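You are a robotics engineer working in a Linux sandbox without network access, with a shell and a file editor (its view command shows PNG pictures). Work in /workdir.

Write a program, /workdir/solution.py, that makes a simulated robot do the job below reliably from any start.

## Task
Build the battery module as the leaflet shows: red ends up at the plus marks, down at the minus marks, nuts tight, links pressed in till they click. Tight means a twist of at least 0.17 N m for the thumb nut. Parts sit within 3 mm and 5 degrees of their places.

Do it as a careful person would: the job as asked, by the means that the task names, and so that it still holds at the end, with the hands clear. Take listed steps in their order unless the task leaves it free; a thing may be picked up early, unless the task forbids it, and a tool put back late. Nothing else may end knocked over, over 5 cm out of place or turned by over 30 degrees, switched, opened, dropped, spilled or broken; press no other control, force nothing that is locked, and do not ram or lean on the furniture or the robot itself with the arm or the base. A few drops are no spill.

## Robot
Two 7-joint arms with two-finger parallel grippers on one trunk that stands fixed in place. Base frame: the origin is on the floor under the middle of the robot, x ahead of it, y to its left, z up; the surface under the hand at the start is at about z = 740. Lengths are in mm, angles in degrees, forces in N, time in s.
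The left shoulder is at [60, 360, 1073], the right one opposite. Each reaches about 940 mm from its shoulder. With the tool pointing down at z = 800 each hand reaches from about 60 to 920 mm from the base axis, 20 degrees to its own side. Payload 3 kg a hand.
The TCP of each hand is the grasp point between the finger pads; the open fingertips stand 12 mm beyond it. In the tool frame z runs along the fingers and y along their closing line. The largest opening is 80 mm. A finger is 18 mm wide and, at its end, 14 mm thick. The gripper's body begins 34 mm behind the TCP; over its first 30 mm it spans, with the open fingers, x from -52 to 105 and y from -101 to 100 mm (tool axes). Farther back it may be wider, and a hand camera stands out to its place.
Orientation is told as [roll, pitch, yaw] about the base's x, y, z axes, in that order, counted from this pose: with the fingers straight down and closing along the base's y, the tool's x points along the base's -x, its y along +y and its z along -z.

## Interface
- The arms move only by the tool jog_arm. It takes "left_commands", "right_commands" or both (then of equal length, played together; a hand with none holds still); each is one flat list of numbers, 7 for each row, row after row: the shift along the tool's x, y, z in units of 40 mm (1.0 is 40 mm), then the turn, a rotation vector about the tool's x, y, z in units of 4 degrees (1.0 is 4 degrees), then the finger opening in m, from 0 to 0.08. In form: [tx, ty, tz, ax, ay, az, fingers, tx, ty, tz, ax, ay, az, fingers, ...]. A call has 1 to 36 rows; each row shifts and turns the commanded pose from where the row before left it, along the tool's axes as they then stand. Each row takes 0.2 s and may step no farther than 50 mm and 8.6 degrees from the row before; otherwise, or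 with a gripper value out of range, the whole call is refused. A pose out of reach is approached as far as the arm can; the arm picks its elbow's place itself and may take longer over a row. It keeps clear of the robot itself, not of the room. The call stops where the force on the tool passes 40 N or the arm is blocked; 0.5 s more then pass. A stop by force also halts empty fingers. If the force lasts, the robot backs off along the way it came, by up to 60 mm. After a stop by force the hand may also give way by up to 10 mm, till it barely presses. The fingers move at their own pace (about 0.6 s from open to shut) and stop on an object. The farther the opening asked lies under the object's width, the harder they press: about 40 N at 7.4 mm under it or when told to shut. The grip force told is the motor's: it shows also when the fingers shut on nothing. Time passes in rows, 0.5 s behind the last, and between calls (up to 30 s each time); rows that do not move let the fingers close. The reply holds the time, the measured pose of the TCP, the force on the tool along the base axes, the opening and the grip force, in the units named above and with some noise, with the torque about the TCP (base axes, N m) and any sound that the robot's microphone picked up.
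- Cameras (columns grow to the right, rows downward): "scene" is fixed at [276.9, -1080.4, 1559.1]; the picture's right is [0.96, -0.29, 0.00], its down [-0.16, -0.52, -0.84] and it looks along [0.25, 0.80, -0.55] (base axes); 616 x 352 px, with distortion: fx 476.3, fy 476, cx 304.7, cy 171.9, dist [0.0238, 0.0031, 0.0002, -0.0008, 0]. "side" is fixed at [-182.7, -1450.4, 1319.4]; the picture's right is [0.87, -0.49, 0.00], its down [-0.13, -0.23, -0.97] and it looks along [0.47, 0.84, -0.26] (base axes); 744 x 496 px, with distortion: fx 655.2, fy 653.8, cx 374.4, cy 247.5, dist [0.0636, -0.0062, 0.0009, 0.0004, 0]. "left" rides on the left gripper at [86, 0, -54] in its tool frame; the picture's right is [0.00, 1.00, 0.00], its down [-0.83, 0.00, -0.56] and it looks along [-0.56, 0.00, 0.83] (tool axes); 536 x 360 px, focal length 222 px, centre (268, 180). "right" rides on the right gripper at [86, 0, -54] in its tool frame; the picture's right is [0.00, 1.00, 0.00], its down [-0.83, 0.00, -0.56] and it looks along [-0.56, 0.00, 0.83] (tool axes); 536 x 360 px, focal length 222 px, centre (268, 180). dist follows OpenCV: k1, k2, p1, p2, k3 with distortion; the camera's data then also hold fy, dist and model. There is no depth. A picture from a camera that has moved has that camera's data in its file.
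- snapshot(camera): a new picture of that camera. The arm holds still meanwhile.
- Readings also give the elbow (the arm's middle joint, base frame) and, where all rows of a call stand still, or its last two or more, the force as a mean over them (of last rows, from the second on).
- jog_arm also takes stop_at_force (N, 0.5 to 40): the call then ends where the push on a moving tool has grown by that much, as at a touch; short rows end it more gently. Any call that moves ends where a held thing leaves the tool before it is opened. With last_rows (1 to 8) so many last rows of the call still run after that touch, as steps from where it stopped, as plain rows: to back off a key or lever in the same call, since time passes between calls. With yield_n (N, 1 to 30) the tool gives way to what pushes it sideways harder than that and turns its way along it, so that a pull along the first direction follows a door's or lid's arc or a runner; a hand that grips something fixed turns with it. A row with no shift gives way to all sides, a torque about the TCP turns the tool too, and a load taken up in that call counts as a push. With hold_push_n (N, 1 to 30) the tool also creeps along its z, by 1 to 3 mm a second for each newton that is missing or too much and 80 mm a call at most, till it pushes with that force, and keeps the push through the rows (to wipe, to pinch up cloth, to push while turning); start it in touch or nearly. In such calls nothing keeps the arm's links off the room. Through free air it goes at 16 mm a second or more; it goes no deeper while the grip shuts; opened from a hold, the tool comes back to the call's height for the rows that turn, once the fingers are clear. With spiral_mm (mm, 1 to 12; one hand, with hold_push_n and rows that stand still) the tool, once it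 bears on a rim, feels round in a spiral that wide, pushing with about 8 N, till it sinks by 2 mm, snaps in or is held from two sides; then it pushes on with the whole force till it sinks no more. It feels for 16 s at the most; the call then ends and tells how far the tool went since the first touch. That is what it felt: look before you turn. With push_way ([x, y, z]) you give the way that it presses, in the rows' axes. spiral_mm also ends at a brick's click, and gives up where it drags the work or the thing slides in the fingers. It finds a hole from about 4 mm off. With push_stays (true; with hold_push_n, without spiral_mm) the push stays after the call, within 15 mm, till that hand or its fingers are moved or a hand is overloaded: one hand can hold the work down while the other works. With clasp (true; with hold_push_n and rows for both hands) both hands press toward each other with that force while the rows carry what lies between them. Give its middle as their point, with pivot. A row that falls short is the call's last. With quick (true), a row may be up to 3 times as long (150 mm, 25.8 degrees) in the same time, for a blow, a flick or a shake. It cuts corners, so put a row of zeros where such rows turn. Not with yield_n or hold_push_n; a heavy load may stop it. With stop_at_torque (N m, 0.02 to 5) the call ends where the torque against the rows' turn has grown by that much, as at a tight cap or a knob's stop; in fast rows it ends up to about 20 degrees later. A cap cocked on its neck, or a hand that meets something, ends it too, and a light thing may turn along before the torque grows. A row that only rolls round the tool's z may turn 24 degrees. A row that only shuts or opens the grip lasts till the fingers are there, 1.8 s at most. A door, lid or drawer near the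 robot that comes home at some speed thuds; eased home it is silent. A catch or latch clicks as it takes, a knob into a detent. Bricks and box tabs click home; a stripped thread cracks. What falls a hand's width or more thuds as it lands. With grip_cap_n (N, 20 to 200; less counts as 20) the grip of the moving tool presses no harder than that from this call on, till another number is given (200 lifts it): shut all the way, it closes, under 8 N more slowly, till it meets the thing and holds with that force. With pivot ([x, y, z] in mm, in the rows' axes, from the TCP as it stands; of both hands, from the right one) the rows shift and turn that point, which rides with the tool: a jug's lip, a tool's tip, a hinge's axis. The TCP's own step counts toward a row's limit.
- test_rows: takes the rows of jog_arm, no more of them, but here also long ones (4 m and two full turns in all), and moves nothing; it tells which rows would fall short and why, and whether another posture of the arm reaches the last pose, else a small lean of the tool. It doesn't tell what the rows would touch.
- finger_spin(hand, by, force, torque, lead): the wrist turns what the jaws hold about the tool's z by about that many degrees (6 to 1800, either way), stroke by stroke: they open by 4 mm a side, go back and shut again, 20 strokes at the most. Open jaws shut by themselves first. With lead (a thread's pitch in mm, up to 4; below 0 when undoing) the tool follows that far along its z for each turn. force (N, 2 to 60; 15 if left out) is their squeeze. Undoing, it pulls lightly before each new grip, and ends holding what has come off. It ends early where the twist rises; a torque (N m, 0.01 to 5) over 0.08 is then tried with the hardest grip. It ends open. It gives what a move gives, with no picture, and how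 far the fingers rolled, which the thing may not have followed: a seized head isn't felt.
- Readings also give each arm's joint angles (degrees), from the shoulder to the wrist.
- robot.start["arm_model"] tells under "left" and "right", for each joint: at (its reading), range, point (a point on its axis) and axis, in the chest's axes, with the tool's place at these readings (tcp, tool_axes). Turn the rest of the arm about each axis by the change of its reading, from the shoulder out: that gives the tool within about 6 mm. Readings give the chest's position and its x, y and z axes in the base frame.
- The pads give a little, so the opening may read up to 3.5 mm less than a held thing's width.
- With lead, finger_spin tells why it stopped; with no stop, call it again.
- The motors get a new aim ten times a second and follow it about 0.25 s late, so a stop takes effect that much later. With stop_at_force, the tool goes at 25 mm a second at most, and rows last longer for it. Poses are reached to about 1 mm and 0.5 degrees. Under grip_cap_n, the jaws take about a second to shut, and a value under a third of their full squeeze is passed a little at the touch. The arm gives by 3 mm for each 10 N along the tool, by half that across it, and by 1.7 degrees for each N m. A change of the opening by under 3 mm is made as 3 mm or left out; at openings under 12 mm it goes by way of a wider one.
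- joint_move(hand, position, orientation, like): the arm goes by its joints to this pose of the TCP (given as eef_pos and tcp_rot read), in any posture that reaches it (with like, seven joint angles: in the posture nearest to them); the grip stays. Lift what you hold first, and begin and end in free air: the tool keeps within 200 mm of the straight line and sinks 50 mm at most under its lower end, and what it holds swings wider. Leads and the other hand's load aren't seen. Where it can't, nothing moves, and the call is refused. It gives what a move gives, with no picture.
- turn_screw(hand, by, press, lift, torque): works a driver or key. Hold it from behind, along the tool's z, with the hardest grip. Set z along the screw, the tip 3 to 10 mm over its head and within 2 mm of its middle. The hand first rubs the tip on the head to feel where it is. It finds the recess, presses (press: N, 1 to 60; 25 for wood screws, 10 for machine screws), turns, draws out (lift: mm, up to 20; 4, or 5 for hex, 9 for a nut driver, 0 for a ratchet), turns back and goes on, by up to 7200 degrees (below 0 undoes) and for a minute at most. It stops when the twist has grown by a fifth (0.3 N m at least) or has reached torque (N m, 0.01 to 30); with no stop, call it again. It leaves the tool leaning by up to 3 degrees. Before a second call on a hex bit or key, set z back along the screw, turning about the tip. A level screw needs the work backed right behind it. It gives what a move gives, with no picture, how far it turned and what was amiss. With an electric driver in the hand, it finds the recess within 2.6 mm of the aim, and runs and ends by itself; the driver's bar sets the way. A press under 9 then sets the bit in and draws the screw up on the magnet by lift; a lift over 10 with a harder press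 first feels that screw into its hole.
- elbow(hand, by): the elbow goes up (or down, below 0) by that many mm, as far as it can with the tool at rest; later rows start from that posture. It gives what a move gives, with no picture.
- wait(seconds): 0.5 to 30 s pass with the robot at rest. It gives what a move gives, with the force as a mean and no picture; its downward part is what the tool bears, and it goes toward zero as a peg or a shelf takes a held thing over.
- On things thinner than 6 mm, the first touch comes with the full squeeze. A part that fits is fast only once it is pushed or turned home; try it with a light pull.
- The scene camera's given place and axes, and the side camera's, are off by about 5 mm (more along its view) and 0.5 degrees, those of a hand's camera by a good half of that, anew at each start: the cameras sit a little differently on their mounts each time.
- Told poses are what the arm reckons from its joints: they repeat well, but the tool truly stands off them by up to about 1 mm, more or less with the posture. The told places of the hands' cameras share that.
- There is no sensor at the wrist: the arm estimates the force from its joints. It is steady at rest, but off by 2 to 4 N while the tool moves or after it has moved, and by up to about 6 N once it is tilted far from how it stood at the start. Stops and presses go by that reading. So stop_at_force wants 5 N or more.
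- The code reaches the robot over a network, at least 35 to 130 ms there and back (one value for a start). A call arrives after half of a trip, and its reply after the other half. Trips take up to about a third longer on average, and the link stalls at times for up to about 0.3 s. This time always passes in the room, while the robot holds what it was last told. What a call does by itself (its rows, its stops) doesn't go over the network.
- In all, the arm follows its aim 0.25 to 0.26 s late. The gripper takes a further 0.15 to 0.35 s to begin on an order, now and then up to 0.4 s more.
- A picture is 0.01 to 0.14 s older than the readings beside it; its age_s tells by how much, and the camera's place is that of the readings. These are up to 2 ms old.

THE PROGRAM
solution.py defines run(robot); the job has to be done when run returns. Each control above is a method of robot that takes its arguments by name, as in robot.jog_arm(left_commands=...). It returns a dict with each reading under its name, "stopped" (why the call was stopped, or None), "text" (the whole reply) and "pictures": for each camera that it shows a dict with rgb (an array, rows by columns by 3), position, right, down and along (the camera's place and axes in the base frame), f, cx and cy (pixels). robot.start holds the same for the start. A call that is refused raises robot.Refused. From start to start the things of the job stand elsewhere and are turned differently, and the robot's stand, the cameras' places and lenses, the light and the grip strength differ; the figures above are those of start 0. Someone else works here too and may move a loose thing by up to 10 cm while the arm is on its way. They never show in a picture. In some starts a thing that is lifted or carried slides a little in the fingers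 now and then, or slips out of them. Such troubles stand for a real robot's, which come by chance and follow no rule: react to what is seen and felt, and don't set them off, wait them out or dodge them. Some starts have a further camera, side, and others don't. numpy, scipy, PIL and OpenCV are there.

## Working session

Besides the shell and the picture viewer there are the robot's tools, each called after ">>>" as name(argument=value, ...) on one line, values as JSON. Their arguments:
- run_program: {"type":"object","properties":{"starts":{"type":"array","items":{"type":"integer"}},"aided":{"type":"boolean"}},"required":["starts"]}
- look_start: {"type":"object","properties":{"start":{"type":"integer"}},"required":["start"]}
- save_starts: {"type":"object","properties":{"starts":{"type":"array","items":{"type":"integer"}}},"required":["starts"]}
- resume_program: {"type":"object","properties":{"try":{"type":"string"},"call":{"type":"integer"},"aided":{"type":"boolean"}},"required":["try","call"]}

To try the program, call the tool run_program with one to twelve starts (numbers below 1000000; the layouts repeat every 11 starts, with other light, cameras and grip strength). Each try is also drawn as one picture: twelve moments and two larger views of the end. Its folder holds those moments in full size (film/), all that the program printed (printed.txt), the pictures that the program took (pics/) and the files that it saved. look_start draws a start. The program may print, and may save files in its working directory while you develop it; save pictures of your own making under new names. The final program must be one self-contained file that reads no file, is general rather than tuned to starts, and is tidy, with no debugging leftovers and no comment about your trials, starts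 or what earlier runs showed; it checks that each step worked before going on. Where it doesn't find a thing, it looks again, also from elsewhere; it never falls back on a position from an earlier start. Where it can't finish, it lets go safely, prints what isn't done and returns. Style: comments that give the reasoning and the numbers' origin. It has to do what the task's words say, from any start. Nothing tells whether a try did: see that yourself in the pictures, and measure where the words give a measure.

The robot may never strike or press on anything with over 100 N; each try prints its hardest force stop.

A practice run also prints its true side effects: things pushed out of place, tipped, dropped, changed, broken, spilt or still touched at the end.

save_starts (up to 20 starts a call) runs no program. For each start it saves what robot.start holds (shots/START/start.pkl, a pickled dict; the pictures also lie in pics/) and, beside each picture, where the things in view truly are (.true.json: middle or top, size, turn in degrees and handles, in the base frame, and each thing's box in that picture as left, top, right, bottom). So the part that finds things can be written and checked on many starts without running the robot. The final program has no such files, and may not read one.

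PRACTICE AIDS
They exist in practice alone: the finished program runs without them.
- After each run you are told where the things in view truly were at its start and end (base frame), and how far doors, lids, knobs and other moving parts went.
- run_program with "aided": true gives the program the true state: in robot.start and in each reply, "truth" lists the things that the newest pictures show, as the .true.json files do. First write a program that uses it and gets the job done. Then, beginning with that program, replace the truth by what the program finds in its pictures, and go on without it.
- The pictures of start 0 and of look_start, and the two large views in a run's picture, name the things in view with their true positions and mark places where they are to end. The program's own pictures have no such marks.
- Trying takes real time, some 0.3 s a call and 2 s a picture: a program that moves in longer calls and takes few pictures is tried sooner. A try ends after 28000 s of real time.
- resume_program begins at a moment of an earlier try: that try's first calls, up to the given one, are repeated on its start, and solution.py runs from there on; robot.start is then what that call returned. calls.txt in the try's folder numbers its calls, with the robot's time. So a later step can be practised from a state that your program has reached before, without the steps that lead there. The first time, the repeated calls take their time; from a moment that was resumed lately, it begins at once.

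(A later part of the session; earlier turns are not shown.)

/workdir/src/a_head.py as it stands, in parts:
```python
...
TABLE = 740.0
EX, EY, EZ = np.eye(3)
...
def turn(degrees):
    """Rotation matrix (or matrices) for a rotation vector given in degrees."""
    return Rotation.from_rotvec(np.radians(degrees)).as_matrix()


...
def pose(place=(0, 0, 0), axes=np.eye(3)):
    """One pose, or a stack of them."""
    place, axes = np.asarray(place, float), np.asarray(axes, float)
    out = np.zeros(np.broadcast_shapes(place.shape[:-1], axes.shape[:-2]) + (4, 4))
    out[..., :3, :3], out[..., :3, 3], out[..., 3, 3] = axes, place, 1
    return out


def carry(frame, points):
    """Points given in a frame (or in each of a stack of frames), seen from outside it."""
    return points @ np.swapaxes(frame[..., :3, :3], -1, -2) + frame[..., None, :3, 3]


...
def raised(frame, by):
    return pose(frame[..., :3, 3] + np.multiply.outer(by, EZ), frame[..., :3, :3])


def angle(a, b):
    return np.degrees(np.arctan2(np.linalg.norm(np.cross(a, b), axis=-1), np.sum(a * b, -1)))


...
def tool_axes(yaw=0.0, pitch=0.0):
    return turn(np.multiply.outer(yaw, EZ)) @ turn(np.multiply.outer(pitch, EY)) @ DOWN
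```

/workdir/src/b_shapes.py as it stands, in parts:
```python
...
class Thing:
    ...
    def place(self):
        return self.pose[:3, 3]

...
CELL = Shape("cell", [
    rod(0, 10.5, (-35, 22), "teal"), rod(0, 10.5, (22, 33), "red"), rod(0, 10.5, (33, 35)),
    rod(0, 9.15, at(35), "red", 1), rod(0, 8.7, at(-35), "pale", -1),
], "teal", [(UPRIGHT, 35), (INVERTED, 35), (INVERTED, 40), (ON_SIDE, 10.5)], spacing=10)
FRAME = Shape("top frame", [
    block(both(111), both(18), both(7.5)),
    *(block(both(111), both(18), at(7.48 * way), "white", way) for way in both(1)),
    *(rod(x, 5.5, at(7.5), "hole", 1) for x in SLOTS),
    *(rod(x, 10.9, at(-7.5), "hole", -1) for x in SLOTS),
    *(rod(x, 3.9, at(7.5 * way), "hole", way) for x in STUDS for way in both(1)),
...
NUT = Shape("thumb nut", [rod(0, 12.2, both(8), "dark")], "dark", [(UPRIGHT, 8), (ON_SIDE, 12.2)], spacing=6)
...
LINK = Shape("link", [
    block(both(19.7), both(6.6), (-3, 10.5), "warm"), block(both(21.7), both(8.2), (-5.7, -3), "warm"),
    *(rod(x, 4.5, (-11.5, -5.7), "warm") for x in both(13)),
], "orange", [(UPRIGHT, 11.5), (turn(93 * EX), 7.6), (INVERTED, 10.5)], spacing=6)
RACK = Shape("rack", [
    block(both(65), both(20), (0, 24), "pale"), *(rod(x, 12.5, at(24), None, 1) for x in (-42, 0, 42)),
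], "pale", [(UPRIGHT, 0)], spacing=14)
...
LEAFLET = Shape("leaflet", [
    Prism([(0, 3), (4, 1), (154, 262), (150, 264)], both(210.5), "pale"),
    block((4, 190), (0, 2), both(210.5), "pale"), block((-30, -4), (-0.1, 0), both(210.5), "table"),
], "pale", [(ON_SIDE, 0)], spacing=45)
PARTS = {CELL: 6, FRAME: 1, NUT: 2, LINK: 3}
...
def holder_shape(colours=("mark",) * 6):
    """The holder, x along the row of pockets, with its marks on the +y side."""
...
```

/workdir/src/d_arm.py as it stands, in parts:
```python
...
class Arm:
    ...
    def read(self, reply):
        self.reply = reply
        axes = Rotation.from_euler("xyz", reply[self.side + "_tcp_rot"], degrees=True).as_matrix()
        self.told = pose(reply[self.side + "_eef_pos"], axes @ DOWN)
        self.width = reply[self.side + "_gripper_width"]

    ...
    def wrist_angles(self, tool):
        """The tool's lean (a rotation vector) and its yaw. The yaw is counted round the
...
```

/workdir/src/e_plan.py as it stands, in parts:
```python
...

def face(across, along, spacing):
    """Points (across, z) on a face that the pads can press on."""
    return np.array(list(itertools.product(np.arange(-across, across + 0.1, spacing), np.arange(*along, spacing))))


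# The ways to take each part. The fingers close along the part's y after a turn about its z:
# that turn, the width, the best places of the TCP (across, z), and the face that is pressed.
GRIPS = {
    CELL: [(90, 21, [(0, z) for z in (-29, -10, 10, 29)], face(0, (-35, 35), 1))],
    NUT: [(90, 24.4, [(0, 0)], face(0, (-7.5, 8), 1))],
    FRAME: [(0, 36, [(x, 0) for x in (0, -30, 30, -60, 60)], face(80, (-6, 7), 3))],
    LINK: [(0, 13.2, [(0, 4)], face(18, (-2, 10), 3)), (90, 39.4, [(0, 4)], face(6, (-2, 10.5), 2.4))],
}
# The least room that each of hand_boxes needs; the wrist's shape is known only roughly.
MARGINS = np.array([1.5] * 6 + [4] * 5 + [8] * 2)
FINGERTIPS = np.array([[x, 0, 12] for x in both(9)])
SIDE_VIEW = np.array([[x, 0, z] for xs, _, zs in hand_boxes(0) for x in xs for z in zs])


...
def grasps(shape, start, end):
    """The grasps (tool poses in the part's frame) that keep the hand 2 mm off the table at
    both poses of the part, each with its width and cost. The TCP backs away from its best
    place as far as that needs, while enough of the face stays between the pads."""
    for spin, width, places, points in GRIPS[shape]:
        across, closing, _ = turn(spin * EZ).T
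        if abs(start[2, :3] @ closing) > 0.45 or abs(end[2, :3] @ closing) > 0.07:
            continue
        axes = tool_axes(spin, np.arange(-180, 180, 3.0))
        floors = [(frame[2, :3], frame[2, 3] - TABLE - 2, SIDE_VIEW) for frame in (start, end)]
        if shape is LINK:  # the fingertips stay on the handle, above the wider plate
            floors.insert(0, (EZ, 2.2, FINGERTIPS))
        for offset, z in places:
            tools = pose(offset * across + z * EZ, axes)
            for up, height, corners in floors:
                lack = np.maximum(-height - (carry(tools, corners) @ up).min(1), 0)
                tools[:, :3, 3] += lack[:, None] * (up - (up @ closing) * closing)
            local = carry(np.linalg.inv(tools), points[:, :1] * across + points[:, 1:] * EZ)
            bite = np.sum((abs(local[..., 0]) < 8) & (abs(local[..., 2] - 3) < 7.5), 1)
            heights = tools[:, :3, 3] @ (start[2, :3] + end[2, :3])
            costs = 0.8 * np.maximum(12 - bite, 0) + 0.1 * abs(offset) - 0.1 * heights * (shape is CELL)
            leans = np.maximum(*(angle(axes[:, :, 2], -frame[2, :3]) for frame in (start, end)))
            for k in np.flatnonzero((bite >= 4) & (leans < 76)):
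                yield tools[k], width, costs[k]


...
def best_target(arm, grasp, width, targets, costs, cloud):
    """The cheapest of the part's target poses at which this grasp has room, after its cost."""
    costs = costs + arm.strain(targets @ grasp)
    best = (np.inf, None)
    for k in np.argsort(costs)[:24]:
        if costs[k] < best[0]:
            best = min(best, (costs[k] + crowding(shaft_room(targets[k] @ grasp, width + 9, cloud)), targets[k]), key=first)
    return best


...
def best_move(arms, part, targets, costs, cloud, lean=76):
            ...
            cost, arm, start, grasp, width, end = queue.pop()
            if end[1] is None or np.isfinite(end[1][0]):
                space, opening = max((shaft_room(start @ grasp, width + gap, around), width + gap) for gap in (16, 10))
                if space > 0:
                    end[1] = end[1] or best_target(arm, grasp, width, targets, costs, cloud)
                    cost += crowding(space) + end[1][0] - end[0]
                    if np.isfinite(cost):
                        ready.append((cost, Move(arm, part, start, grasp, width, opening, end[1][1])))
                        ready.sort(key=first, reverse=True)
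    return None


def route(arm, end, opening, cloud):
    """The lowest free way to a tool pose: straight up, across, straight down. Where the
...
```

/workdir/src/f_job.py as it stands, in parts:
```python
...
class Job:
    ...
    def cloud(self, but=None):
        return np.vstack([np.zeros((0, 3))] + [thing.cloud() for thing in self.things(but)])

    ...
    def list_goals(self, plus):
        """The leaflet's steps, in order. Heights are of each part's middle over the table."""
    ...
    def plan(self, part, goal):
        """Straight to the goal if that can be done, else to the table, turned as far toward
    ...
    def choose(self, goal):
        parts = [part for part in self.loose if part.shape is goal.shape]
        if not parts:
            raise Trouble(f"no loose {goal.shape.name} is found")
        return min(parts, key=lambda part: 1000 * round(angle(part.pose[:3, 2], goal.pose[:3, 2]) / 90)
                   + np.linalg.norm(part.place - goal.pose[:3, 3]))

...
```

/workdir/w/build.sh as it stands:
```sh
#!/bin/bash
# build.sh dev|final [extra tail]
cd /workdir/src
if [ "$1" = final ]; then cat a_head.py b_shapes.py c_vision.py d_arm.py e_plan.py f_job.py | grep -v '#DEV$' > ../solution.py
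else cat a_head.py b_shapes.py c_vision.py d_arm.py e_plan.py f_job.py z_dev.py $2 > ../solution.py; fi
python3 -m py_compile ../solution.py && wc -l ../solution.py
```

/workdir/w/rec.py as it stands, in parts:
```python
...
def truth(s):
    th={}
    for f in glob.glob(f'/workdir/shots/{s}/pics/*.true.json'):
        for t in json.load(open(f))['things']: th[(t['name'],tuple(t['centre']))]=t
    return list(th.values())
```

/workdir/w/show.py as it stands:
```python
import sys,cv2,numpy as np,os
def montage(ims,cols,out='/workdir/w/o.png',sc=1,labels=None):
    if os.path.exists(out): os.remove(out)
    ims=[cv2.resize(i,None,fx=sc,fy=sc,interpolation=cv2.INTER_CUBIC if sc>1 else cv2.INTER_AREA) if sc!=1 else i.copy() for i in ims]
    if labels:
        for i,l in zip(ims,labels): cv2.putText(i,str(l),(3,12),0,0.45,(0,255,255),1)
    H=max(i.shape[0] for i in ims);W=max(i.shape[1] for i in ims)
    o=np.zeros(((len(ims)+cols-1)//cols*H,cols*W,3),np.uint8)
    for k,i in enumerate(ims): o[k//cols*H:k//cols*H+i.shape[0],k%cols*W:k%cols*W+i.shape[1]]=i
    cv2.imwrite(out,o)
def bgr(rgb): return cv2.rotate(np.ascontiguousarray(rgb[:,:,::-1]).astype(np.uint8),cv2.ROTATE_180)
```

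```bash
cd /workdir; export OMP_NUM_THREADS=1 OPENBLAS_NUM_THREADS=1
cat > w/dry.py <<'E'
import sys,time,pickle
sys.path.insert(0,'/workdir/w'); from rec import truth
exec(''.join(open('/workdir/src/'+f).read() for f in ('a_head.py','b_shapes.py','c_vision.py','d_arm.py','e_plan.py','f_job.py')))
np.set_printoptions(precision=1,suppress=True,linewidth=170)
log=lambda *a:0
class R:
    Refused=ValueError
    start={k:v for h,s in(('left',1),('right',-1)) for k,v in {h+'_eef_pos':[400,430*s,1050],h+'_tcp_rot':[0,0,0],h+'_gripper_width':80}.items()}
    def test_rows(s,**k): return {'text':'every row is in reach'}
SH={s.name:s for s in (CELL,FRAME,NUT,LINK,RACK,LEAFLET,holder_shape())}
def load(s):
    job=Job(R())
    T=[Thing(SH[n],p) for n,p in pickle.load(open(f'/workdir/w/things{s}.pkl','rb'))]
    job.holder=T[0]; job.scenery=[t for t in T if t.shape in(LEAFLET,RACK)]; job.loose=[t for t in T if t.shape in PARTS]
    for t in job.loose:
        if t.shape is NUT: t.pose=pose([*t.place[:2],748])
        if t.shape is LINK:
            x=min([x for x in truth(s) if 'link' in x['name']],key=lambda x:np.linalg.norm(x['centre']-t.place))
            if abs(x['tilt']-angle(t.pose[:3,2],EZ))>20: t.pose=pose([*x['centre'][:2],747.6],turn(x['yaw']*EZ)@turn(93*EX))
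    job.list_goals(np.array([0,1,0,1,0,1],bool))
    return job
def dry(job,verbose=True):
    for goal in job.goals:
        for _ in range(4):
            part=job.choose(goal); t=time.time()
            try: move,seat=job.plan(part,goal)
            except Trouble as e: print('   !!',goal.name,e,part.place); break
            t1=time.time()-t
            a=move.arm; place=move.target@move.grasp
            for o in job.arms:
                if o is not a: o.aim=o.home
            try:
                w1=route(a,raised(move.pick,45),move.opening,job.cloud()); a.aim=move.pick; a.part,a.grasp=part,move.grasp
                w2=route(a,raised(place,40),move.width,job.cloud(part))
            except Trouble as e: print('   !! route'); w1=w2=[place]
            a.aim=raised(place,45); a.part=None
            f=lambda T:'%s l%.0f%s y%.0f'%(T[:3,3].round(),angle(T[:3,2],-EZ),'v' if T[2,0]<-0.01 else '^' if T[2,0]>0.01 else '',a.wrist_angles(T)[1])
            if verbose: print(f'{goal.name[-10:]:10s}',a.side[0],f(move.pick),'o%.0f'%(move.opening-move.width),'->','SEAT' if seat else 'tab',f(place),'z%.0f/%d'%(max(p[2,3] for p in w2),len(w2)),'%.1f+%.1fs'%(t1,time.time()-t-t1))
            part.pose=move.target
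            if seat: job.loose.remove(part); job.built.append(part); break
if __name__=='__main__':
  for s in map(int,sys.argv[1:]):
    print('== start',s); dry(load(s))
E
python3 w/dry.py 0 8
```

```text
== start 0
n pocket 1 r [790.  35. 804.] l18v y61 o16 -> SEAT [721. -35. 818.] l18v y60 z940/3 0.6+0.0s
n pocket 3 l [819. 129. 804.] l18v y0 o16 -> SEAT [721. -87. 818.] l18v y-45 z920/3 0.0+0.0s
n pocket 5 l [821. 248. 804.] l30v y-45 o16 -> SEAT [ 721. -139.  818.] l30v y-45 z920/3 0.0+0.1s
n pocket 2 l [750.  93. 809.] l6v y-44 o16 -> SEAT [721. -61. 818.] l6v y-90 z940/3 0.3+0.0s
n pocket 4 r [641.  93. 809.] l0 y1 o16 -> SEAT [ 721. -113.  818.] l1 y90 z920/3 0.1+0.0s
n pocket 6 l [750. 177. 809.] l24v y2 o16 -> SEAT [ 721. -165.  818.] l24v y-60 z940/3 0.3+0.0s
top frame  r [535. -29. 754.] l0 y40 o16 -> SEAT [ 721. -100.  827.] l1 y90 z880/3 0.0+0.0s
 thumb nut r [ 814. -242.  754.] l0 y15 o16 -> SEAT [ 721. -198.  842.] l1 y90 z882/2 0.2+0.0s
 thumb nut r [ 575. -384.  754.] l0 y90 o16 -> SEAT [721.  -2. 841.] l1 y90 z881/2 0.1+0.0s
   !! link 1-2 no room to take the link [ 821.6 -191.   747.6]
   !! link 3-4 no room to take the link [ 821.6 -191.   747.6]
   !! link 5-6 no room to take the link [ 821.6 -191.   747.6]
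== start 8
n pocket 1 l [866. 114. 804.] l27^ y-179 o16 -> SEAT [770.  66. 817.] l27^ y-120 z920/3 0.4+0.0s
n pocket 3 l [603. 282. 804.] l15v y-113 o16 -> SEAT [770.  14. 818.] l16v y-45 z920/3 0.1+0.0s
n pocket 5 l [944. 280. 804.] l45v y-24 o16 -> tab [471.   0. 757.] l45^ y-180 z900/3 0.2+0.1s
n pocket 5 l [471.   0. 757.] l45^ y-180 o16 -> tab [500.   7. 804.] l45v y-90 z844/2 0.1+0.0s
n pocket 5 l [500.   0. 804.] l24v y-90 o16 -> SEAT [770. -38. 818.] l25v y-45 z860/3 0.1+0.0s
n pocket 2 l [800. 193. 809.] l6v y-48 o16 -> SEAT [770.  40. 818.] l6v y-90 z940/3 0.4+0.0s
n pocket 4 l [690. 193. 809.] l3v y-95 o16 -> SEAT [770. -12. 818.] l4v y-75 z920/3 0.8+0.0s
n pocket 6 l [800. 277. 809.] l15v y-82 o16 -> SEAT [770. -64. 819.] l16v y-75 z940/3 0.3+0.0s
top frame  l [599.  80. 755.] l9v y-70 o16 -> SEAT [770.   1. 829.] l9v y-90 z920/3 0.0+0.0s
 thumb nut r [ 760. -338.  754.] l0 y-0 o16 -> SEAT [770. -97. 842.] l1 y90 z882/2 0.1+0.0s
 thumb nut r [ 634. -325.  754.] l0 y90 o16 -> tab [620.   0. 754.] l0 y90 z794/2 0.0+0.0s
 thumb nut l [620.   0. 754.] l0 y-0 o16 -> SEAT [770.  99. 841.] l1 y-90 z881/2 0.2+0.0s
link 1-2   r [655. -94. 756.] l15^ y166 o16 -> tab [616.  -0. 756.] l15^ y0 z820/3 0.2+0.0s
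link 1-2   r [606.   0. 757.] l33v y0 o16 -> tab [610.   0. 765.] l60^ y180 z820/3 0.0+0.1s
link 1-2   l [620.   0. 764.] l21v y-90 o16 -> SEAT [770.  53. 845.] l21v y-90 z885/2 0.3+0.0s
   !! link 3-4 no room to take the link [ 870.  -163.5  747.6]
link 5-6   r [ 692. -183.  757.] l33v y-10 o16 -> tab [ 655. -191.  765.] l60^ y120 z820/3 0.0+0.0s
link 5-6   r [ 660. -200.  764.] l21v y30 o16 -> SEAT [770. -51. 846.] l21v y90 z900/3 0.2+0.0s
```

```bash
cd /workdir; export OMP_NUM_THREADS=1 OPENBLAS_NUM_THREADS=1
python3 - <<'E'
p='src/e_plan.py'; s=open(p).read()
a=s.index('def face('); b=s.index('# The least room')
s=s[:a]+'''def face(across, along, spacing):
    """Points on a face that the pads press on."""
    return np.array([[x, 0, z] for x in np.arange(-across, across + 0.1, spacing) for z in np.arange(*along, spacing)])


# The ways to take each part: a pose in the part whose y is the closing line, the width,
# and, in that pose, the best places of the TCP (x, z) and the face that is pressed.
# A link is taken by its handle's sides, by its ends or, lying, between handle and peg.
GRIPS = {
    CELL: [(pose(axes=turn(90 * EZ)), 21, [(0, z) for z in (-29, -10, 10, 29)], face(0, (-35, 35), 1))],
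    NUT: [(pose(axes=turn(90 * EZ)), 24.4, [(0, 0)], face(0, (-7.5, 8), 1))],
    FRAME: [(pose(), 36, [(x, 0) for x in (0, -30, 30, -60, 60)], face(80, (-6, 7), 3))],
    LINK: [(pose(), 13.2, [(0, 4)], face(18, (-2, 10), 3)),
           (pose(axes=turn(90 * EZ)), 39.4, [(0, 4)], face(6, (-2, 10.5), 2.4)),
           *((pose([x, 0, -0.5], turn(way * EX)), 22, [(0, 0)], face(3, (-3, 4), 2))
             for x in both(13) for way in both(90))],
}
'''+s[b:]
a=s.index('    for spin, width, places'); b=s.index('            bite = ')
s=s[:a]+'''    for grip, width, places, points in GRIPS[shape]:
        closing = grip[:3, 1]
        if abs(start[2, :3] @ closing) > 0.45 or abs(end[2, :3] @ closing) > 0.07:
            continue
        floors = [(frame[2, :3], frame[2, 3] - TABLE - 2, SIDE_VIEW) for frame in (start, end)]
        if shape is LINK and abs(closing[2]) < 0.5:  # the fingertips stay on the handle, above the wider plate
            floors.insert(0, (EZ, 2.2, FINGERTIPS))
        for offset, z in places:
            tools = grip @ pose([offset, 0, z], tool_axes(0, np.arange(-180, 180, 3.0)))
            for up, height, corners in floors:
                lack = np.maximum(-height - (carry(tools, corners) @ up).min(1), 0)
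                tools[:, :3, 3] += lack[:, None] * (up - (up @ closing) * closing)
            local = carry(np.linalg.inv(tools) @ grip, points)
'''+s[b:]
s=s.replace("angle(axes[:, :, 2], -frame[2, :3])","angle(tools[:, :3, 2], -frame[2, :3])")
s=s.replace("""                        ready.sort(key=first, reverse=True)
    return None""","""                        ready.sort(key=first, reverse=True)
    log('   no move', len(options), len(queue))  #DEV
    return None""")
open(p,'w').write(s)
E
sed -i 's/^log=lambda \*a:0/log=print if len(sys.argv)<3 else lambda *a:0/' w/dry.py; python3 w/dry.py 8;  python3 w/dry.py 0 | tail -12
```

```text
== start 8
n pocket 1 l [866. 114. 804.] l27^ y-179 o16 -> SEAT [770.  66. 817.] l27^ y-120 z920/3 0.3+0.0s
n pocket 3 l [603. 282. 804.] l15v y-113 o16 -> SEAT [770.  14. 818.] l16v y-45 z920/3 0.1+0.0s
   no move 0 0
   no move 12 0
   no move 19 0
n pocket 5 l [944. 280. 804.] l45v y-24 o16 -> tab [471.   0. 757.] l45^ y-180 z900/3 0.2+0.1s
n pocket 5 l [471.   0. 757.] l45^ y-180 o16 -> tab [500.   7. 804.] l45v y-90 z844/2 0.1+0.0s
n pocket 5 l [500.   0. 804.] l24v y-90 o16 -> SEAT [770. -38. 818.] l25v y-45 z860/3 0.1+0.0s
n pocket 2 l [800. 193. 809.] l6v y-48 o16 -> SEAT [770.  40. 818.] l6v y-90 z940/3 0.3+0.0s
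n pocket 4 l [690. 193. 809.] l3v y-95 o16 -> SEAT [770. -12. 818.] l4v y-75 z920/3 0.7+0.0s
n pocket 6 l [800. 277. 809.] l15v y-82 o16 -> SEAT [770. -64. 819.] l16v y-75 z940/3 0.3+0.0s
top frame  l [599.  80. 755.] l9v y-70 o16 -> SEAT [770.   1. 829.] l9v y-90 z920/3 0.0+0.0s
 thumb nut r [ 760. -338.  754.] l0 y-0 o16 -> SEAT [770. -97. 842.] l1 y90 z882/2 0.1+0.0s
   no move 21 0
 thumb nut r [ 634. -325.  754.] l0 y90 o16 -> tab [620.   0. 754.] l0 y90 z794/2 0.0+0.0s
 thumb nut l [620.   0. 754.] l0 y-0 o16 -> SEAT [770.  99. 841.] l1 y-90 z881/2 0.2+0.0s
   no move 3 0
link 1-2   r [ 648. -105.  757.] l25v y76 o16 -> tab [607.   0. 757.] l24v y-1 z820/3 0.3+0.0s
link 1-2   r [620. -14. 757.] l33v y90 o16 -> tab [610.   0. 765.] l60^ y180 z805/2 0.0+0.0s
link 1-2   l [620.   0. 764.] l21v y-90 o16 -> SEAT [770.  53. 845.] l21v y-90 z885/2 0.3+0.0s
   no move 3 0
   no move 17 0
   no move 11 0
   no move 0 0
   !! link 3-4 no room to take the link [ 870.  -163.5  747.6]
link 5-6   r [ 692. -183.  757.] l33v y-10 o16 -> tab [ 655. -191.  765.] l60^ y120 z820/3 0.0+0.0s
link 5-6   r [ 660. -200.  764.] l21v y30 o16 -> SEAT [770. -51. 846.] l21v y90 z900/3 0.2+0.0s
link 1-2   r [ 580. -134.  757.] l33v y90 o16 -> tab [ 570. -120.  765.] l60^ y180 z805/2 0.0+0.1s
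link 1-2   r [ 580. -120.  761.] l0 y90 o16 -> SEAT [721. -48. 843.] l1 y90 z883/2 0.3+0.0s
link 3-4   r [ 719. -288.  757.] l33v y72 o10 -> tab [ 575. -191.  765.] l60^ y120 z820/3 0.0+0.0s
link 3-4   r [ 580. -200.  761.] l0 y30 o16 -> SEAT [ 721. -100.  843.] l1 y90 z883/2 0.3+0.0s
   no move 7 0
link 5-6   r [ 640. -287.  754.] l3 y19 o16 -> tab [ 647. -320.  754.] l3 y-0 z794/2 0.1+0.0s
   no move 3 0
link 5-6   r [ 647. -320.  754.] l3 y0 o16 -> tab [ 647. -320.  754.] l3 y0 z794/2 0.1+0.0s
   no move 3 0
link 5-6   r [ 647. -320.  754.] l3 y0 o16 -> tab [ 647. -320.  754.] l3 y0 z794/2 0.1+0.0s
   no move 3 0
link 5-6   r [ 647. -320.  754.] l3 y0 o16 -> tab [ 647. -320.  754.] l3 y0 z794/2 0.1+0.0s
```

```bash
cd /workdir; export OMP_NUM_THREADS=1 OPENBLAS_NUM_THREADS=1
sed -i 's/for k in np.argsort(costs)\[:24\]:/for k in np.argsort(costs):/' src/e_plan.py; python3 w/dry.py 8 | head -8; w/build.sh dev
```

```text
== start 8
n pocket 1 l [866. 114. 804.] l27^ y-179 o16 -> SEAT [770.  66. 817.] l27^ y-120 z920/3 0.3+0.0s
n pocket 3 l [603. 282. 804.] l15v y-113 o16 -> SEAT [770.  14. 818.] l16v y-45 z920/3 0.1+0.0s
   no move 0 0
   no move 12 0
   no move 19 0
n pocket 5 l [944. 280. 804.] l45v y-24 o16 -> tab [471.   0. 757.] l45^ y-180 z900/3 0.2+0.1s
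n pocket 5 l [471.   0. 757.] l45^ y-180 o16 -> tab [500.   7. 804.] l45v y-90 z844/2 0.1+0.0s
1374 ../solution.py
```

>>> run_program(starts=[4,9,0], aided=true)

```text
start 4: the program ran to its end; ended at 328 s after 224 calls; force stops 0; side effects: cm nut1 is still touched; picture: runs/010_start4/film.png
truly, at the start (base frame, mm): lithium cell middle [761.0, 28.0, 775.0], turned 56.0 degrees; lithium cell middle [524.0, 124.0, 775.0], turned 104.0 degrees; lithium cell middle [590.0, 193.0, 780.0], turned -90.0 degrees; lithium cell middle [700.0, 277.0, 780.0], turned -90.0 degrees; lithium cell middle [761.0, 137.0, 775.0], turned -43.0 degrees; lithium cell middle [700.0, 193.0, 780.0], turned -90.0 degrees; top frame middle [500.0, -53.0, 747.0], turned -128.0 degrees; thumb nut middle [715.0, -323.0, 748.0], turned -179.0 degrees; thumb nut middle [767.0, -218.0, 748.0], turned 53.0 degrees; cell link middle [471.0, -191.0, 748.0], turned -103.0 degrees; cell link middle [625.0, -209.0, 751.0], turned -110.0 degrees; cell link middle [712.0, -162.0, 748.0], turned 97.0 degrees
truly, at the end (base frame, mm): 
top frame: the top frame is not where it was

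start 9: the program ran to its end; ended at 268 s after 194 calls; force stops 0; side effects: cm nut1 is still touched; picture: runs/010_start9/film.png
truly, at the start (base frame, mm): lithium cell middle [753.0, -6.0, 775.0], turned -2.0 degrees; lithium cell middle [584.0, 77.0, 775.0], turned 101.0 degrees; lithium cell middle [590.0, 193.0, 780.0], turned -90.0 degrees; lithium cell middle [700.0, 277.0, 780.0], turned -90.0 degrees; lithium cell middle [414.0, 210.0, 775.0], turned -47.0 degrees; lithium cell middle [700.0, 193.0, 780.0], turned -90.0 degrees; top frame middle [486.0, -19.0, 747.0], turned 104.0 degrees; thumb nut middle [447.0, -174.0, 748.0], turned -41.0 degrees; thumb nut middle [757.0, -336.0, 748.0], turned -152.0 degrees; cell link middle [595.0, -256.0, 748.0], turned 54.0 degrees; cell link middle [632.0, -174.0, 748.0], turned -153.0 degrees; cell link middle [754.0, -146.0, 748.0], turned 156.0 degrees
truly, at the end (base frame, mm): 
top frame: the top frame is not where it was

start 0: the program ran to its end; ended at 601 s after 821 calls; force stops 0; side effects: none; picture: runs/010_start0/film.png
truly, at the start (base frame, mm): lithium cell middle [820.0, 248.0, 775.0], turned 160.0 degrees; lithium cell middle [818.0, 129.0, 775.0], turned 54.0 degrees; lithium cell middle [640.0, 93.0, 780.0], turned -90.0 degrees; lithium cell middle [750.0, 177.0, 780.0], turned -90.0 degrees; lithium cell middle [789.0, 35.0, 775.0], turned -61.0 degrees; lithium cell middle [750.0, 93.0, 780.0], turned -90.0 degrees; top frame middle [534.0, -29.0, 747.0], turned 40.0 degrees; thumb nut middle [575.0, -384.0, 748.0], turned -82.0 degrees; thumb nut middle [813.0, -242.0, 748.0], turned -20.0 degrees; cell link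 middle [652.0, -283.0, 748.0], turned -161.0 degrees; cell link middle [723.0, -274.0, 748.0], turned -18.0 degrees; cell link middle [821.0, -191.0, 748.0], turned 180.0 degrees
truly, at the end (base frame, mm): lithium cell middle [720.0, -139.0, 789.0], turned 167.0 degrees; lithium cell middle [720.0, -87.0, 789.0], turned 17.0 degrees; lithium cell middle [720.0, -165.0, 789.0], turned 56.0 degrees; lithium cell middle [720.0, -113.0, 789.0], turned -127.0 degrees; lithium cell middle [720.0, -35.0, 789.0], turned -1.0 degrees; lithium cell middle [720.0, -61.0, 789.0], turned -139.0 degrees; top frame middle [720.0, -100.0, 823.0], turned 90.0 degrees; thumb nut middle [575.0, -384.0, 748.0], turned -82.0 degrees; thumb nut middle [579.0, -208.0, 748.0], turned 60.0 degrees; cell link middle [652.0, -283.0, 748.0], turned -161.0 degrees; cell link middle [723.0, -274.0, 748.0], turned -18.0 degrees; cell link middle [821.0, -191.0, 748.0], turned 180.0 degrees; leaflet middle [964.0, -50.0, 873.0], turned -88.0 degrees
cell in pocket 1: the left arm did not get through: out of reach
right thumb nut: the right arm did not get through: stopped in row 5 (right hand): the force on the tool changed by as much as was asked; the commanded pose now lies on the row's line, as far along as the tool got
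right thumb nut: the right arm did not get through: stopped in row 5 (right hand): the force on the tool changed by as much as was asked; the commanded pose now lies on the row's line, as far along as the tool got
right thumb nut: the right arm did not get through: stopped in row 5 (right hand): the force on the tool changed by as much as was asked; the commanded pose now lies on the row's line, as far along as the tool got
right thumb nut: the right arm did not get through: stopped in row 6 (right hand): the force on the tool changed by as much as was asked; the commanded pose now lies on the row's line, as far along as the tool got
```

```bash
cd /workdir; grep -v "cand\|    go" runs/010_start9/log.txt | cut -c1-210 | grep -v found | head -70
```

```text
  58.1 calib right [ 0.26 -1.28  2.99 -0.19 -0.14  0.17] [-0.03  0.45 -0.69] [-0.33 -0.15 -0.14] [670.02   1.16 740.  ]
  58.1 calib left [ 0.39  0.24 -0.95 -0.06  0.02 -0.17] [ 0.03 -0.45  0.39] [-0.34  0.72 -0.26] [670.02   1.16 740.  ]
  61.2   close#9 cell q 0.78 [583.6  78.1 775. ] tilt 0.1 yaw -54.5 moved [0.7 0.1 0.1]
  61.2   move left cell pick [583.6  78.  804. ] lean 6 yaw -114 open 37 -> cell in pocket 1 [669.   65.6 818.5] lean 6 yaw -90
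  70.2   load#10 cell share 0.94 shift(tool) [-2.42  0.    1.27] turn [ 0.1  -1.1   0.02]
  75.3   fit_in cell in pocket 1 left -2.0 [ 0.54 -0.99] clock: 75.3
left_eef_pos: [669.8, 65.9, 818.2]
left_tcp_rot: [0.5, 7.0, -89.8]
left_ft_force: [-0.8, -2.0, 3.2]
left_moment: [-0.1, 0.12, -0.03]
left_gripper_width: 20.4
left_finger_force: 30.5
left_j
  78.7   check#11 cell q 0.68 [669.9  66.2 788. ] tilt 0.2 yaw 90.2 moved [ 0.6  0.4 -1.4]
  78.7    test_rows right hand would fall short: row 1, 2, 3, 4, 5, 6, 7, 8 (row 1: the arm would meet the other arm; short by 124.0 mm and 4.0 degrees; no clear posture reaches the last pose from here; it does
  78.7    test_rows right hand would fall short: row 1, 2, 3, 4, 5, 6, 7, 8 (row 1: the arm would meet the other arm; short by 137.0 mm and 3.0 degrees; no clear posture reaches the last pose from here; it does
  78.7    test_rows right hand would fall short: row 1, 2, 3, 4, 5, 6, 7 (row 1: the arm would meet the other arm; short by 105.0 mm and 4.0 degrees; no clear posture reaches the last pose from here; it does wi
  80.8   close#12 cell q 0.81 [752.8  -3.9 774.9] tilt 0.2 yaw -4.4 moved [ 0.9  0.6 -0.1]
  80.8   move left cell pick [752.7  -3.9 803.9] lean 12 yaw -64 open 37 -> cell in pocket 3 [669.2  13.6 818.1] lean 11 yaw -135
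  90.0   load#13 cell share 0.96 shift(tool) [-1.75  0.13  1.19] turn [-0.14 -0.59  0.03]
  95.2   fit_in cell in pocket 3 left -0.9 [-0.33 -0.37] clock: 95.2
left_eef_pos: [670.0, 13.9, 818.2]
left_tcp_rot: [-0.1, -10.7, -134.6]
left_ft_force: [-1.1, -0.4, 4.2]
left_moment: [-0.05, 0.28, -0.02]
left_gripper_width: 20.4
left_finger_force: 30.1
l
  99.0   check#14 cell q 0.81 [669.7  14.3 787.9] tilt 0.2 yaw 90.1 moved [ 0.2  0.5 -1.2]
 101.7   close#15 cell q 0.80 [414.6 210.9 775.1] tilt 0.1 yaw -81.2 moved [ 0.7 -0.9  0.1]
 101.7   move left cell pick [414.6 210.9 804.1] lean 0 yaw -141 open 37 -> cell in pocket 5 [669.3 -38.4 817.7] lean 1 yaw -135
 110.4   load#16 cell share 0.94 shift(tool) [-2.4   0.08  1.31] turn [-0.05 -0.4   0.  ]
 114.9   fit_in cell in pocket 5 left 14.8 [-0.42 -0.74] clock: 114.9
left_eef_pos: [670.7, -37.8, 834.2]
left_tcp_rot: [0.3, 1.3, -134.8]
left_ft_force: [0.0, 0.0, 2.3]
left_moment: [-0.11, 0.2, 0.02]
left_gripper_width: 20.4
left_finger_force: 29.9
left_j
 118.0   spiral cell in pocket 5 left -1.2 [0.48 0.06] clock: 118.0
left_eef_pos: [671.6, -37.0, 818.2]
left_tcp_rot: [0.1, 0.4, -134.6]
left_ft_force: [0.6, -0.7, 1.3]
left_mean force: [-0.92, -0.66, 5.93]
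left_moment: [-0.03, 0.15, -0.15]
left_gripper_width: 20.4
left_finger_force: 29.9
left_joint angles: [8.4, 56.5, 33.6, 79.0, -34.8, 54.8, -84.2]
le
 121.5   check#17 cell q 0.78 [670.1 -37.8 787.8] tilt 0.3 yaw 90.2 moved [ 0.5  0.4 -0.9]
 124.8   close#18 cell q 0.73 [699.9 194.  780.2] tilt 179.9 yaw -63.5 moved [ 0.4 -0.5  0.4]
 124.8   move left cell pick [699.9 194.  809.2] lean 0 yaw -138 open 37 -> cell in pocket 2 [669.1  39.6 818.3] lean 1 yaw -90
 133.9   load#19 cell share 0.76 shift(tool) [-2.15 -0.1   2.04] turn [0.21 1.12 0.  ]
 139.3   fit_in cell in pocket 2 left -2.1 [0.24 0.01] clock: 139.3
left_eef_pos: [669.6, 41.6, 818.2]
left_tcp_rot: [0.7, -0.6, -89.9]
left_ft_force: [1.6, 0.1, 2.5]
left_moment: [-0.07, 0.13, -0.03]
left_gripper_width: 20.4
left_finger_force: 29.9
left_
 142.7   check#20 cell q 0.77 [670.1  39.3 787.3] tilt 179.1 yaw 90.2 moved [ 0.7 -0.5 -2. ]
 145.7   close#21 cell q 0.84 [590.  189.9 775. ] tilt 179.8 yaw 16.9 moved [ 1.2 -4.  -3.1]
 145.7   move left cell pick [589.8 189.9 804. ] lean 0 yaw -88 open 37 -> cell in pocket 4 [669.2 -12.4 817.9] lean 1 yaw -90
 154.4   load#22 cell share 0.84 shift(tool) [ 1.2  -0.01 -2.56] turn [0.13 0.42 0.01]
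 158.9   fit_in cell in pocket 4 left 15.8 [-0.01 -0.12] clock: 158.9
left_eef_pos: [669.5, -13.5, 831.1]
left_tcp_rot: [0.9, 0.0, -89.7]
left_ft_force: [1.8, 0.9, 0.5]
```

View /workdir/runs/010_start9/film.png

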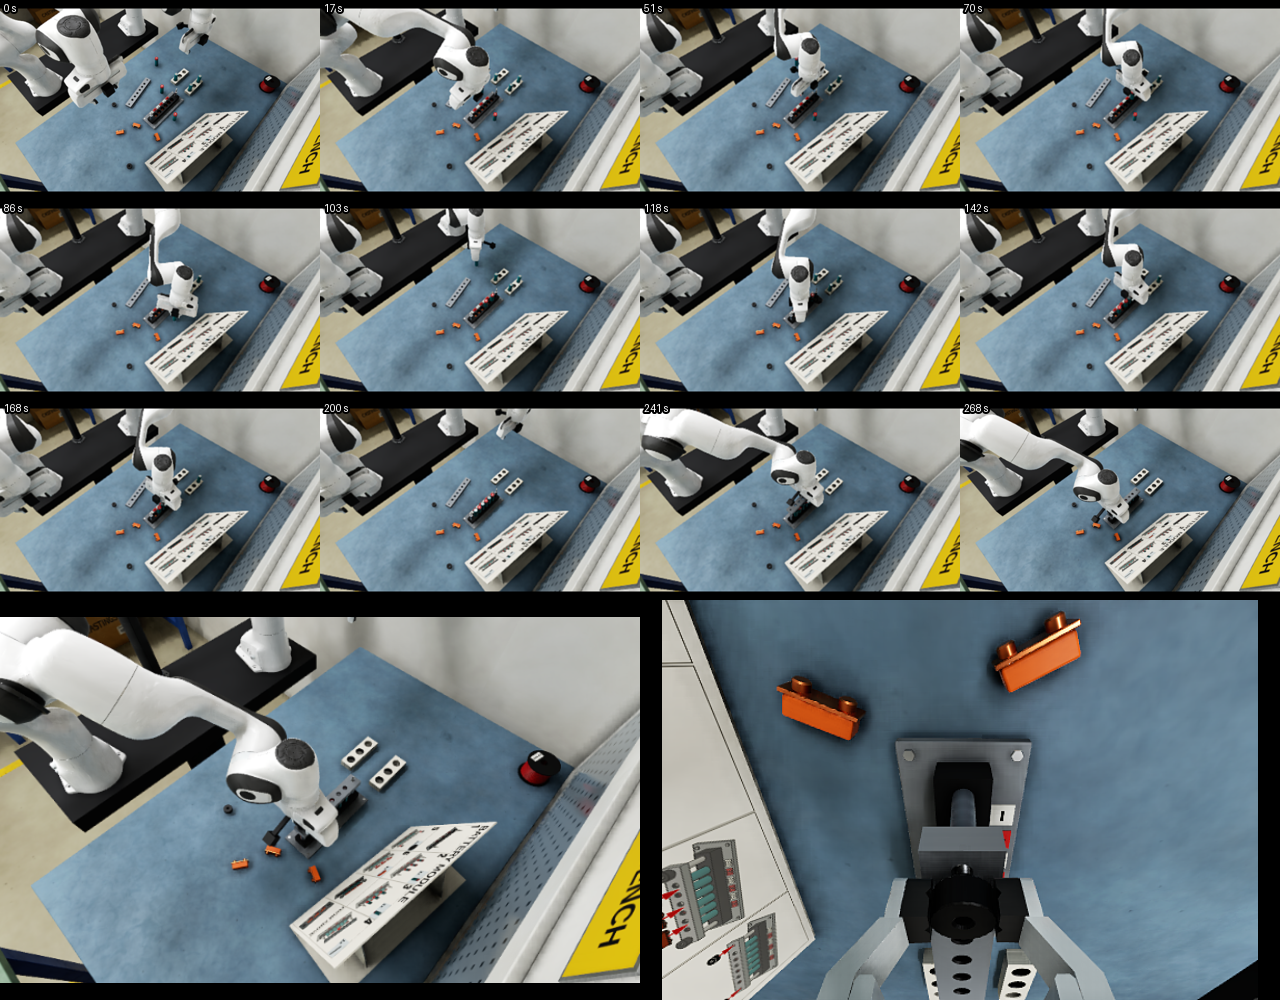

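```bash
cd /workdir; for s in 9 4 0; do tail -1 runs/010_start$s/log.txt; grep -a "load#\|fit_in\|spiral\|TROUBLE\|check#" runs/010_start$s/log.txt | grep -v "   go" | cut -c1-130; done; cat > w/m.py <<'E'
import sys,glob; sys.path.insert(0,'/workdir/w')
from show import *
# m.py run cols crop(x0,y0,x1,y1 or -) scale n1 n2 ...
run,cols,crop,sc=sys.argv[1:5]; ims=[];lab=[]
for n in sys.argv[5:]:
    r=run
    if ':' in n: r,n=n.split(':')
    f=glob.glob(f'/workdir/runs/{r}/v{int(n):03d}_*.jpg')[0]; im=cv2.imread(f)
    if im.shape[1]<600: im=cv2.resize(im,None,fx=2,fy=2)
    if crop!='-': x0,y0,x1,y1=map(int,crop.split(',')); im=im[y0:y1,x0:x1]
    ims.append(im); lab.append(f.split('/')[-1][:-4])
montage(ims,int(cols),sc=float(sc),labels=lab)
E
python3 w/m.py 010_start9 4 380,250,700,680 1 10 13 19 22 21 20 $(grep -a "load#" runs/010_start9/log.txt | tail -2 | sed 's/.*load#\([0-9]*\).*/\1/')
```

```text
 267.6 wall 377 cpu 40
  70.2   load#10 cell share 0.94 shift(tool) [-2.42  0.    1.27] turn [ 0.1  -1.1   0.02]
  75.3   fit_in cell in pocket 1 left -2.0 [ 0.54 -0.99] clock: 75.3
  78.7   check#11 cell q 0.68 [669.9  66.2 788. ] tilt 0.2 yaw 90.2 moved [ 0.6  0.4 -1.4]
  90.0   load#13 cell share 0.96 shift(tool) [-1.75  0.13  1.19] turn [-0.14 -0.59  0.03]
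  95.2   fit_in cell in pocket 3 left -0.9 [-0.33 -0.37] clock: 95.2
  99.0   check#14 cell q 0.81 [669.7  14.3 787.9] tilt 0.2 yaw 90.1 moved [ 0.2  0.5 -1.2]
 110.4   load#16 cell share 0.94 shift(tool) [-2.4   0.08  1.31] turn [-0.05 -0.4   0.  ]
 114.9   fit_in cell in pocket 5 left 14.8 [-0.42 -0.74] clock: 114.9
 118.0   spiral cell in pocket 5 left -1.2 [0.48 0.06] clock: 118.0
 121.5   check#17 cell q 0.78 [670.1 -37.8 787.8] tilt 0.3 yaw 90.2 moved [ 0.5  0.4 -0.9]
 133.9   load#19 cell share 0.76 shift(tool) [-2.15 -0.1   2.04] turn [0.21 1.12 0.  ]
 139.3   fit_in cell in pocket 2 left -2.1 [0.24 0.01] clock: 139.3
 142.7   check#20 cell q 0.77 [670.1  39.3 787.3] tilt 179.1 yaw 90.2 moved [ 0.7 -0.5 -2. ]
 154.4   load#22 cell share 0.84 shift(tool) [ 1.2  -0.01 -2.56] turn [0.13 0.42 0.01]
 158.9   fit_in cell in pocket 4 left 15.8 [-0.01 -0.12] clock: 158.9
 164.3   spiral cell in pocket 4 left -2.1 [-0.51 -2.82] clock: 164.3
 167.8   check#23 cell q 0.80 [669.9 -12.8 786.8] tilt 179.3 yaw 90.4 moved [ 0.4 -0.6 -2.1]
 181.2   load#25 cell share 0.71 shift(tool) [ 1.75  0.05 -3.81] turn [-0.11  0.79  0.02]
 185.7   fit_in cell in pocket 6 left 17.0 [ 0.39 -0.08] clock: 185.7
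 190.2   spiral cell in pocket 6 left -1.0 [-0.31 -2.68] clock: 190.2
 193.7   check#26 cell q 0.79 [669.7 -64.9 787.2] tilt 179.0 yaw 90.2 moved [ 0.  -0.7 -1.3]
 197.1 TROUBLE the top frame is not where it was
 241.1   load#35 top frame share 0.45 shift(tool) [ 0.64  0.31 -0.15] turn [0.11 0.52 0.34]
 246.8   fit_in top frame left 12.9 [ 0.32 -0.96] clock: 246.8
 250.3   check#36 top frame q 0.43 [669.9   0.1 822.9] tilt 0.2 yaw 90.3 moved [ 0.8 -0.5  2.9]
 262.6   load#38 thumb nut share 0.46 shift(tool) [-0.64 -0.02  0.3 ] turn [ 0.02 -0.4  -0.  ]
 267.6   fit_in right thumb nut left 9.3 [0.87 0.69] clock: 267.6
 327.8 wall 473 cpu 75
  91.2   load#10 cell share 0.84 shift(tool) [-1.04 -0.16  0.82] turn [ 0.24 -0.55  0.05]
  96.4   fit_in cell in pocket 1 left -1.4 [-0.23 -0.25] clock: 96.4
 100.5   check#11 cell q 0.73 [669.2  65.5 787.9] tilt 0.8 yaw 90.1 moved [-0.3  0.5 -1.3]
 113.3   load#13 cell share 0.93 shift(tool) [-1.88  0.09  1.41] turn [-0.08 -0.58 -0.  ]
 118.4   fit_in cell in pocket 3 left -1.5 [-0.17 -0.26] clock: 118.4
 121.9   check#14 cell q 0.80 [669.4  12.8 788. ] tilt 0.5 yaw 90.2 moved [-0.1 -0.2 -1.1]
 132.5   load#16 cell share 0.88 shift(tool) [-1.94 -0.25  1.24] turn [ 0.36 -0.61  0.  ]
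 137.6   fit_in cell in pocket 5 left -1.1 [-0.07  0.1 ] clock: 137.6
 141.2   check#17 cell q 0.76 [669.2 -38.9 788.2] tilt 0.6 yaw 90.1 moved [-0.4  0.1 -0.8]
 153.4   load#19 cell share 0.88 shift(tool) [-2.06  0.04  1.82] turn [ 0.06  0.46 -0.01]
 157.8   fit_in cell in pocket 2 left 16.0 [ 0.29 -0.15] clock: 157.8
 162.3   spiral cell in pocket 2 left -1.9 [ 0.79 -1.45] clock: 162.3
 166.1   check#20 cell q 0.78 [669.9  38.1 787.2] tilt 179.8 yaw 90.4 moved [ 0.3 -0.9 -1.9]
 177.6   load#22 cell share 0.86 shift(tool) [ 0.94  0.14 -2.82] turn [-0.01 -0.31  0.01]
 182.1   fit_in cell in pocket 4 left 15.9 [ 0.63 -0.25] clock: 182.1
 186.8   spiral cell in pocket 4 left -2.1 [ 0.53 -2.45] clock: 186.8
 190.2   check#23 cell q 0.78 [669.9 -14.7 786.8] tilt 179.5 yaw 90.8 moved [ 0.3 -1.7 -2.1]
 203.6   load#25 cell share 0.77 shift(tool) [ 1.89  0.11 -3.95] turn [-0.15  0.91  0.04]
 208.0   fit_in cell in pocket 6 left 16.8 [ 0.2  -0.08] clock: 208.0
 212.8   spiral cell in pocket 6 left -1.0 [-0.2  -2.38] clock: 212.8
 216.2   check#26 cell q 0.78 [670.1 -65.5 787.5] tilt 179.3 yaw 90.0 moved [ 0.5 -0.5 -1.4]
 219.6 TROUBLE the top frame is not where it was
 270.2   load#35 top frame share 0.42 shift(tool) [ 0.52  0.36 -0.54] turn [0.11 0.69 0.39]
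 275.8   fit_in top frame left 14.4 [-0.34 -0.74] clock: 275.8
 279.4   check#36 top frame q 0.29 [669.3  -1.2 822.6] tilt 0.4 yaw 90.2 moved [-0.3 -1.1  2.6]
 291.5   load#38 thumb nut share 0.87 shift(tool) [-0.27 -0.15 -0.11] turn [ 0.06 -3.01  0.01]
 306.6   load#40 thumb nut share 0.79 shift(tool) [-1.01 -0.15 -2.18] turn [ 0.1  -2.59 -0.  ]
 322.4   load#42 thumb nut share 0.54 shift(tool) [-8.34 -0.07  2.89] turn [0.02 8.17 0.  ]
 327.8   fit_in right thumb nut left 18.4 [0.25 0.59] clock: 327.8
 601.2 wall 1776 cpu 96
  90.7   load#10 cell share 0.92 shift(tool) [-1.48 -0.03  0.31] turn [ 0.1  -0.68  0.01]
  95.5   fit_in cell in pocket 1 left 15.5 [-0.38 -0.72] clock: 95.5
 113.7   spiral cell in pocket 1 left -1.4 [-2.38 -0.42] clock: 113.7
 116.9 TROUBLE the left arm did not get through: out of reach
 158.9   load#18 cell share 0.90 shift(tool) [-1.94 -0.17  1.38] turn [ 0.25 -0.63 -0.03]
 163.6   fit_in cell in pocket 1 left 17.4 [0.16 0.24] clock: 163.6
 169.6   spiral cell in pocket 1 left -0.6 [0.06 1.84] clock: 169.6
 172.9   check#19 cell q 0.81 [721.2 -34.9 788.3] tilt 0.7 yaw 90.1 moved [-0.3  0.2 -0.5]
 197.7   load#21 cell share 0.92 shift(tool) [-1.45  0.24  0.28] turn [-0.29 -0.98  0.1 ]
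 203.4   fit_in cell in pocket 3 left 0.4 [ 0.64 -0.55] clock: 203.4
 206.9   check#22 cell q 0.82 [720.9 -87.5 788.4] tilt 0.3 yaw 90.0 moved [-0.6 -0.5 -0.6]
 221.5   load#24 cell share 0.93 shift(tool) [-0.77 -0.18 -0.12] turn [ 0.2  -1.29 -0.08]
 227.0   fit_in cell in pocket 5 left 2.9 [ 0.56 -0.78] clock: 227.0
 230.6   check#25 cell q 0.82 [ 720.8 -139.2  788.6] tilt 0.3 yaw 90.0 moved [-0.7 -0.1 -0.5]
 244.7   load#27 cell share 0.90 shift(tool) [-1.88  0.11  0.91] turn [-0.06  0.85  0.  ]
 250.4   fit_in cell in pocket 2 left -0.1 [-0.41 -0.97] clock: 250.4
 254.0   check#28 cell q 0.77 [720.2 -62.2 787.7] tilt 179.3 yaw 90.0 moved [-1.3 -1.1 -1.2]
 282.9   load#30 cell share 0.82 shift(tool) [ 2.75  0.   -4.28] turn [0.15 0.68 0.01]
 303.1   load#32 cell share 0.70 shift(tool) [-0.99  0.18  0.46] turn [-0.11  1.32  0.01]
 308.5   fit_in cell in pocket 4 left -0.0 [ 0.28 -0.08] clock: 308.5
 312.5   check#33 cell q 0.73 [ 721.5 -113.4  787.8] tilt 178.7 yaw 90.1 moved [ 0.  -0.3 -1.2]
 360.5   load#35 cell share 0.78 shift(tool) [-1.99 -0.01  1.22] turn [0.06 0.43 0.  ]
 365.2   fit_in cell in pocket 6 left 15.5 [0.04 0.62] clock: 365.2
 368.4   spiral cell in pocket 6 left -1.5 [-0.96  1.32] clock: 368.4
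 371.9   check#36 cell q 0.68 [ 719.9 -164.2  787.5] tilt 179.0 yaw 90.5 moved [-1.6  0.9 -1.6]
 385.7   load#38 top frame share 0.41 shift(tool) [ 0.41  0.44 -1.07] turn [0.01 0.87 0.27]
 390.1   fit_in top frame left 36.4 [0.06 0.01] clock: 390.1
 395.6   spiral top frame left 3.7 [-2.24 -1.39] clock: 395.6
 399.0   check#39 top frame q 0.20 [ 720.8 -100.6  823.1] tilt 0.4 yaw 90.0 moved [-1.5 -0.5  3.1]
 413.8   load#41 thumb nut share 0.85 shift(tool) [-7.3   0.01  2.51] turn [-0.    3.99 -0.  ]
 433.8   load#44 thumb nut share 0.87 shift(tool) [-1.13 -0.01 -2.12] turn [ 0.06 -3.99 -0.01]
 449.1   load#46 thumb nut share 0.83 shift(tool) [-7.    0.02  1.7 ] turn [-0.01  6.53  0.  ]
 464.5   load#48 thumb nut share 0.79 shift(tool) [-7.25 -0.04  2.02] turn [ 0.02  6.57 -0.  ]
 480.9 TROUBLE the right arm did not get through: stopped in row 5 (right hand): the force on the tool changed by as much as was a
 514.6 TROUBLE the right arm did not get through: stopped in row 5 (right hand): the force on the tool changed by as much as was a
 552.7   load#66 thumb nut share 0.82 shift(tool) [-7.5  -0.    2.65] turn [-0.    7.19  0.  ]
 565.8 TROUBLE the right arm did not get through: stopped in row 5 (right hand): the force on the tool changed by as much as was a
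 601.2 TROUBLE the right arm did not get through: stopped in row 6 (right hand): the force on the tool changed by as much as was a
```

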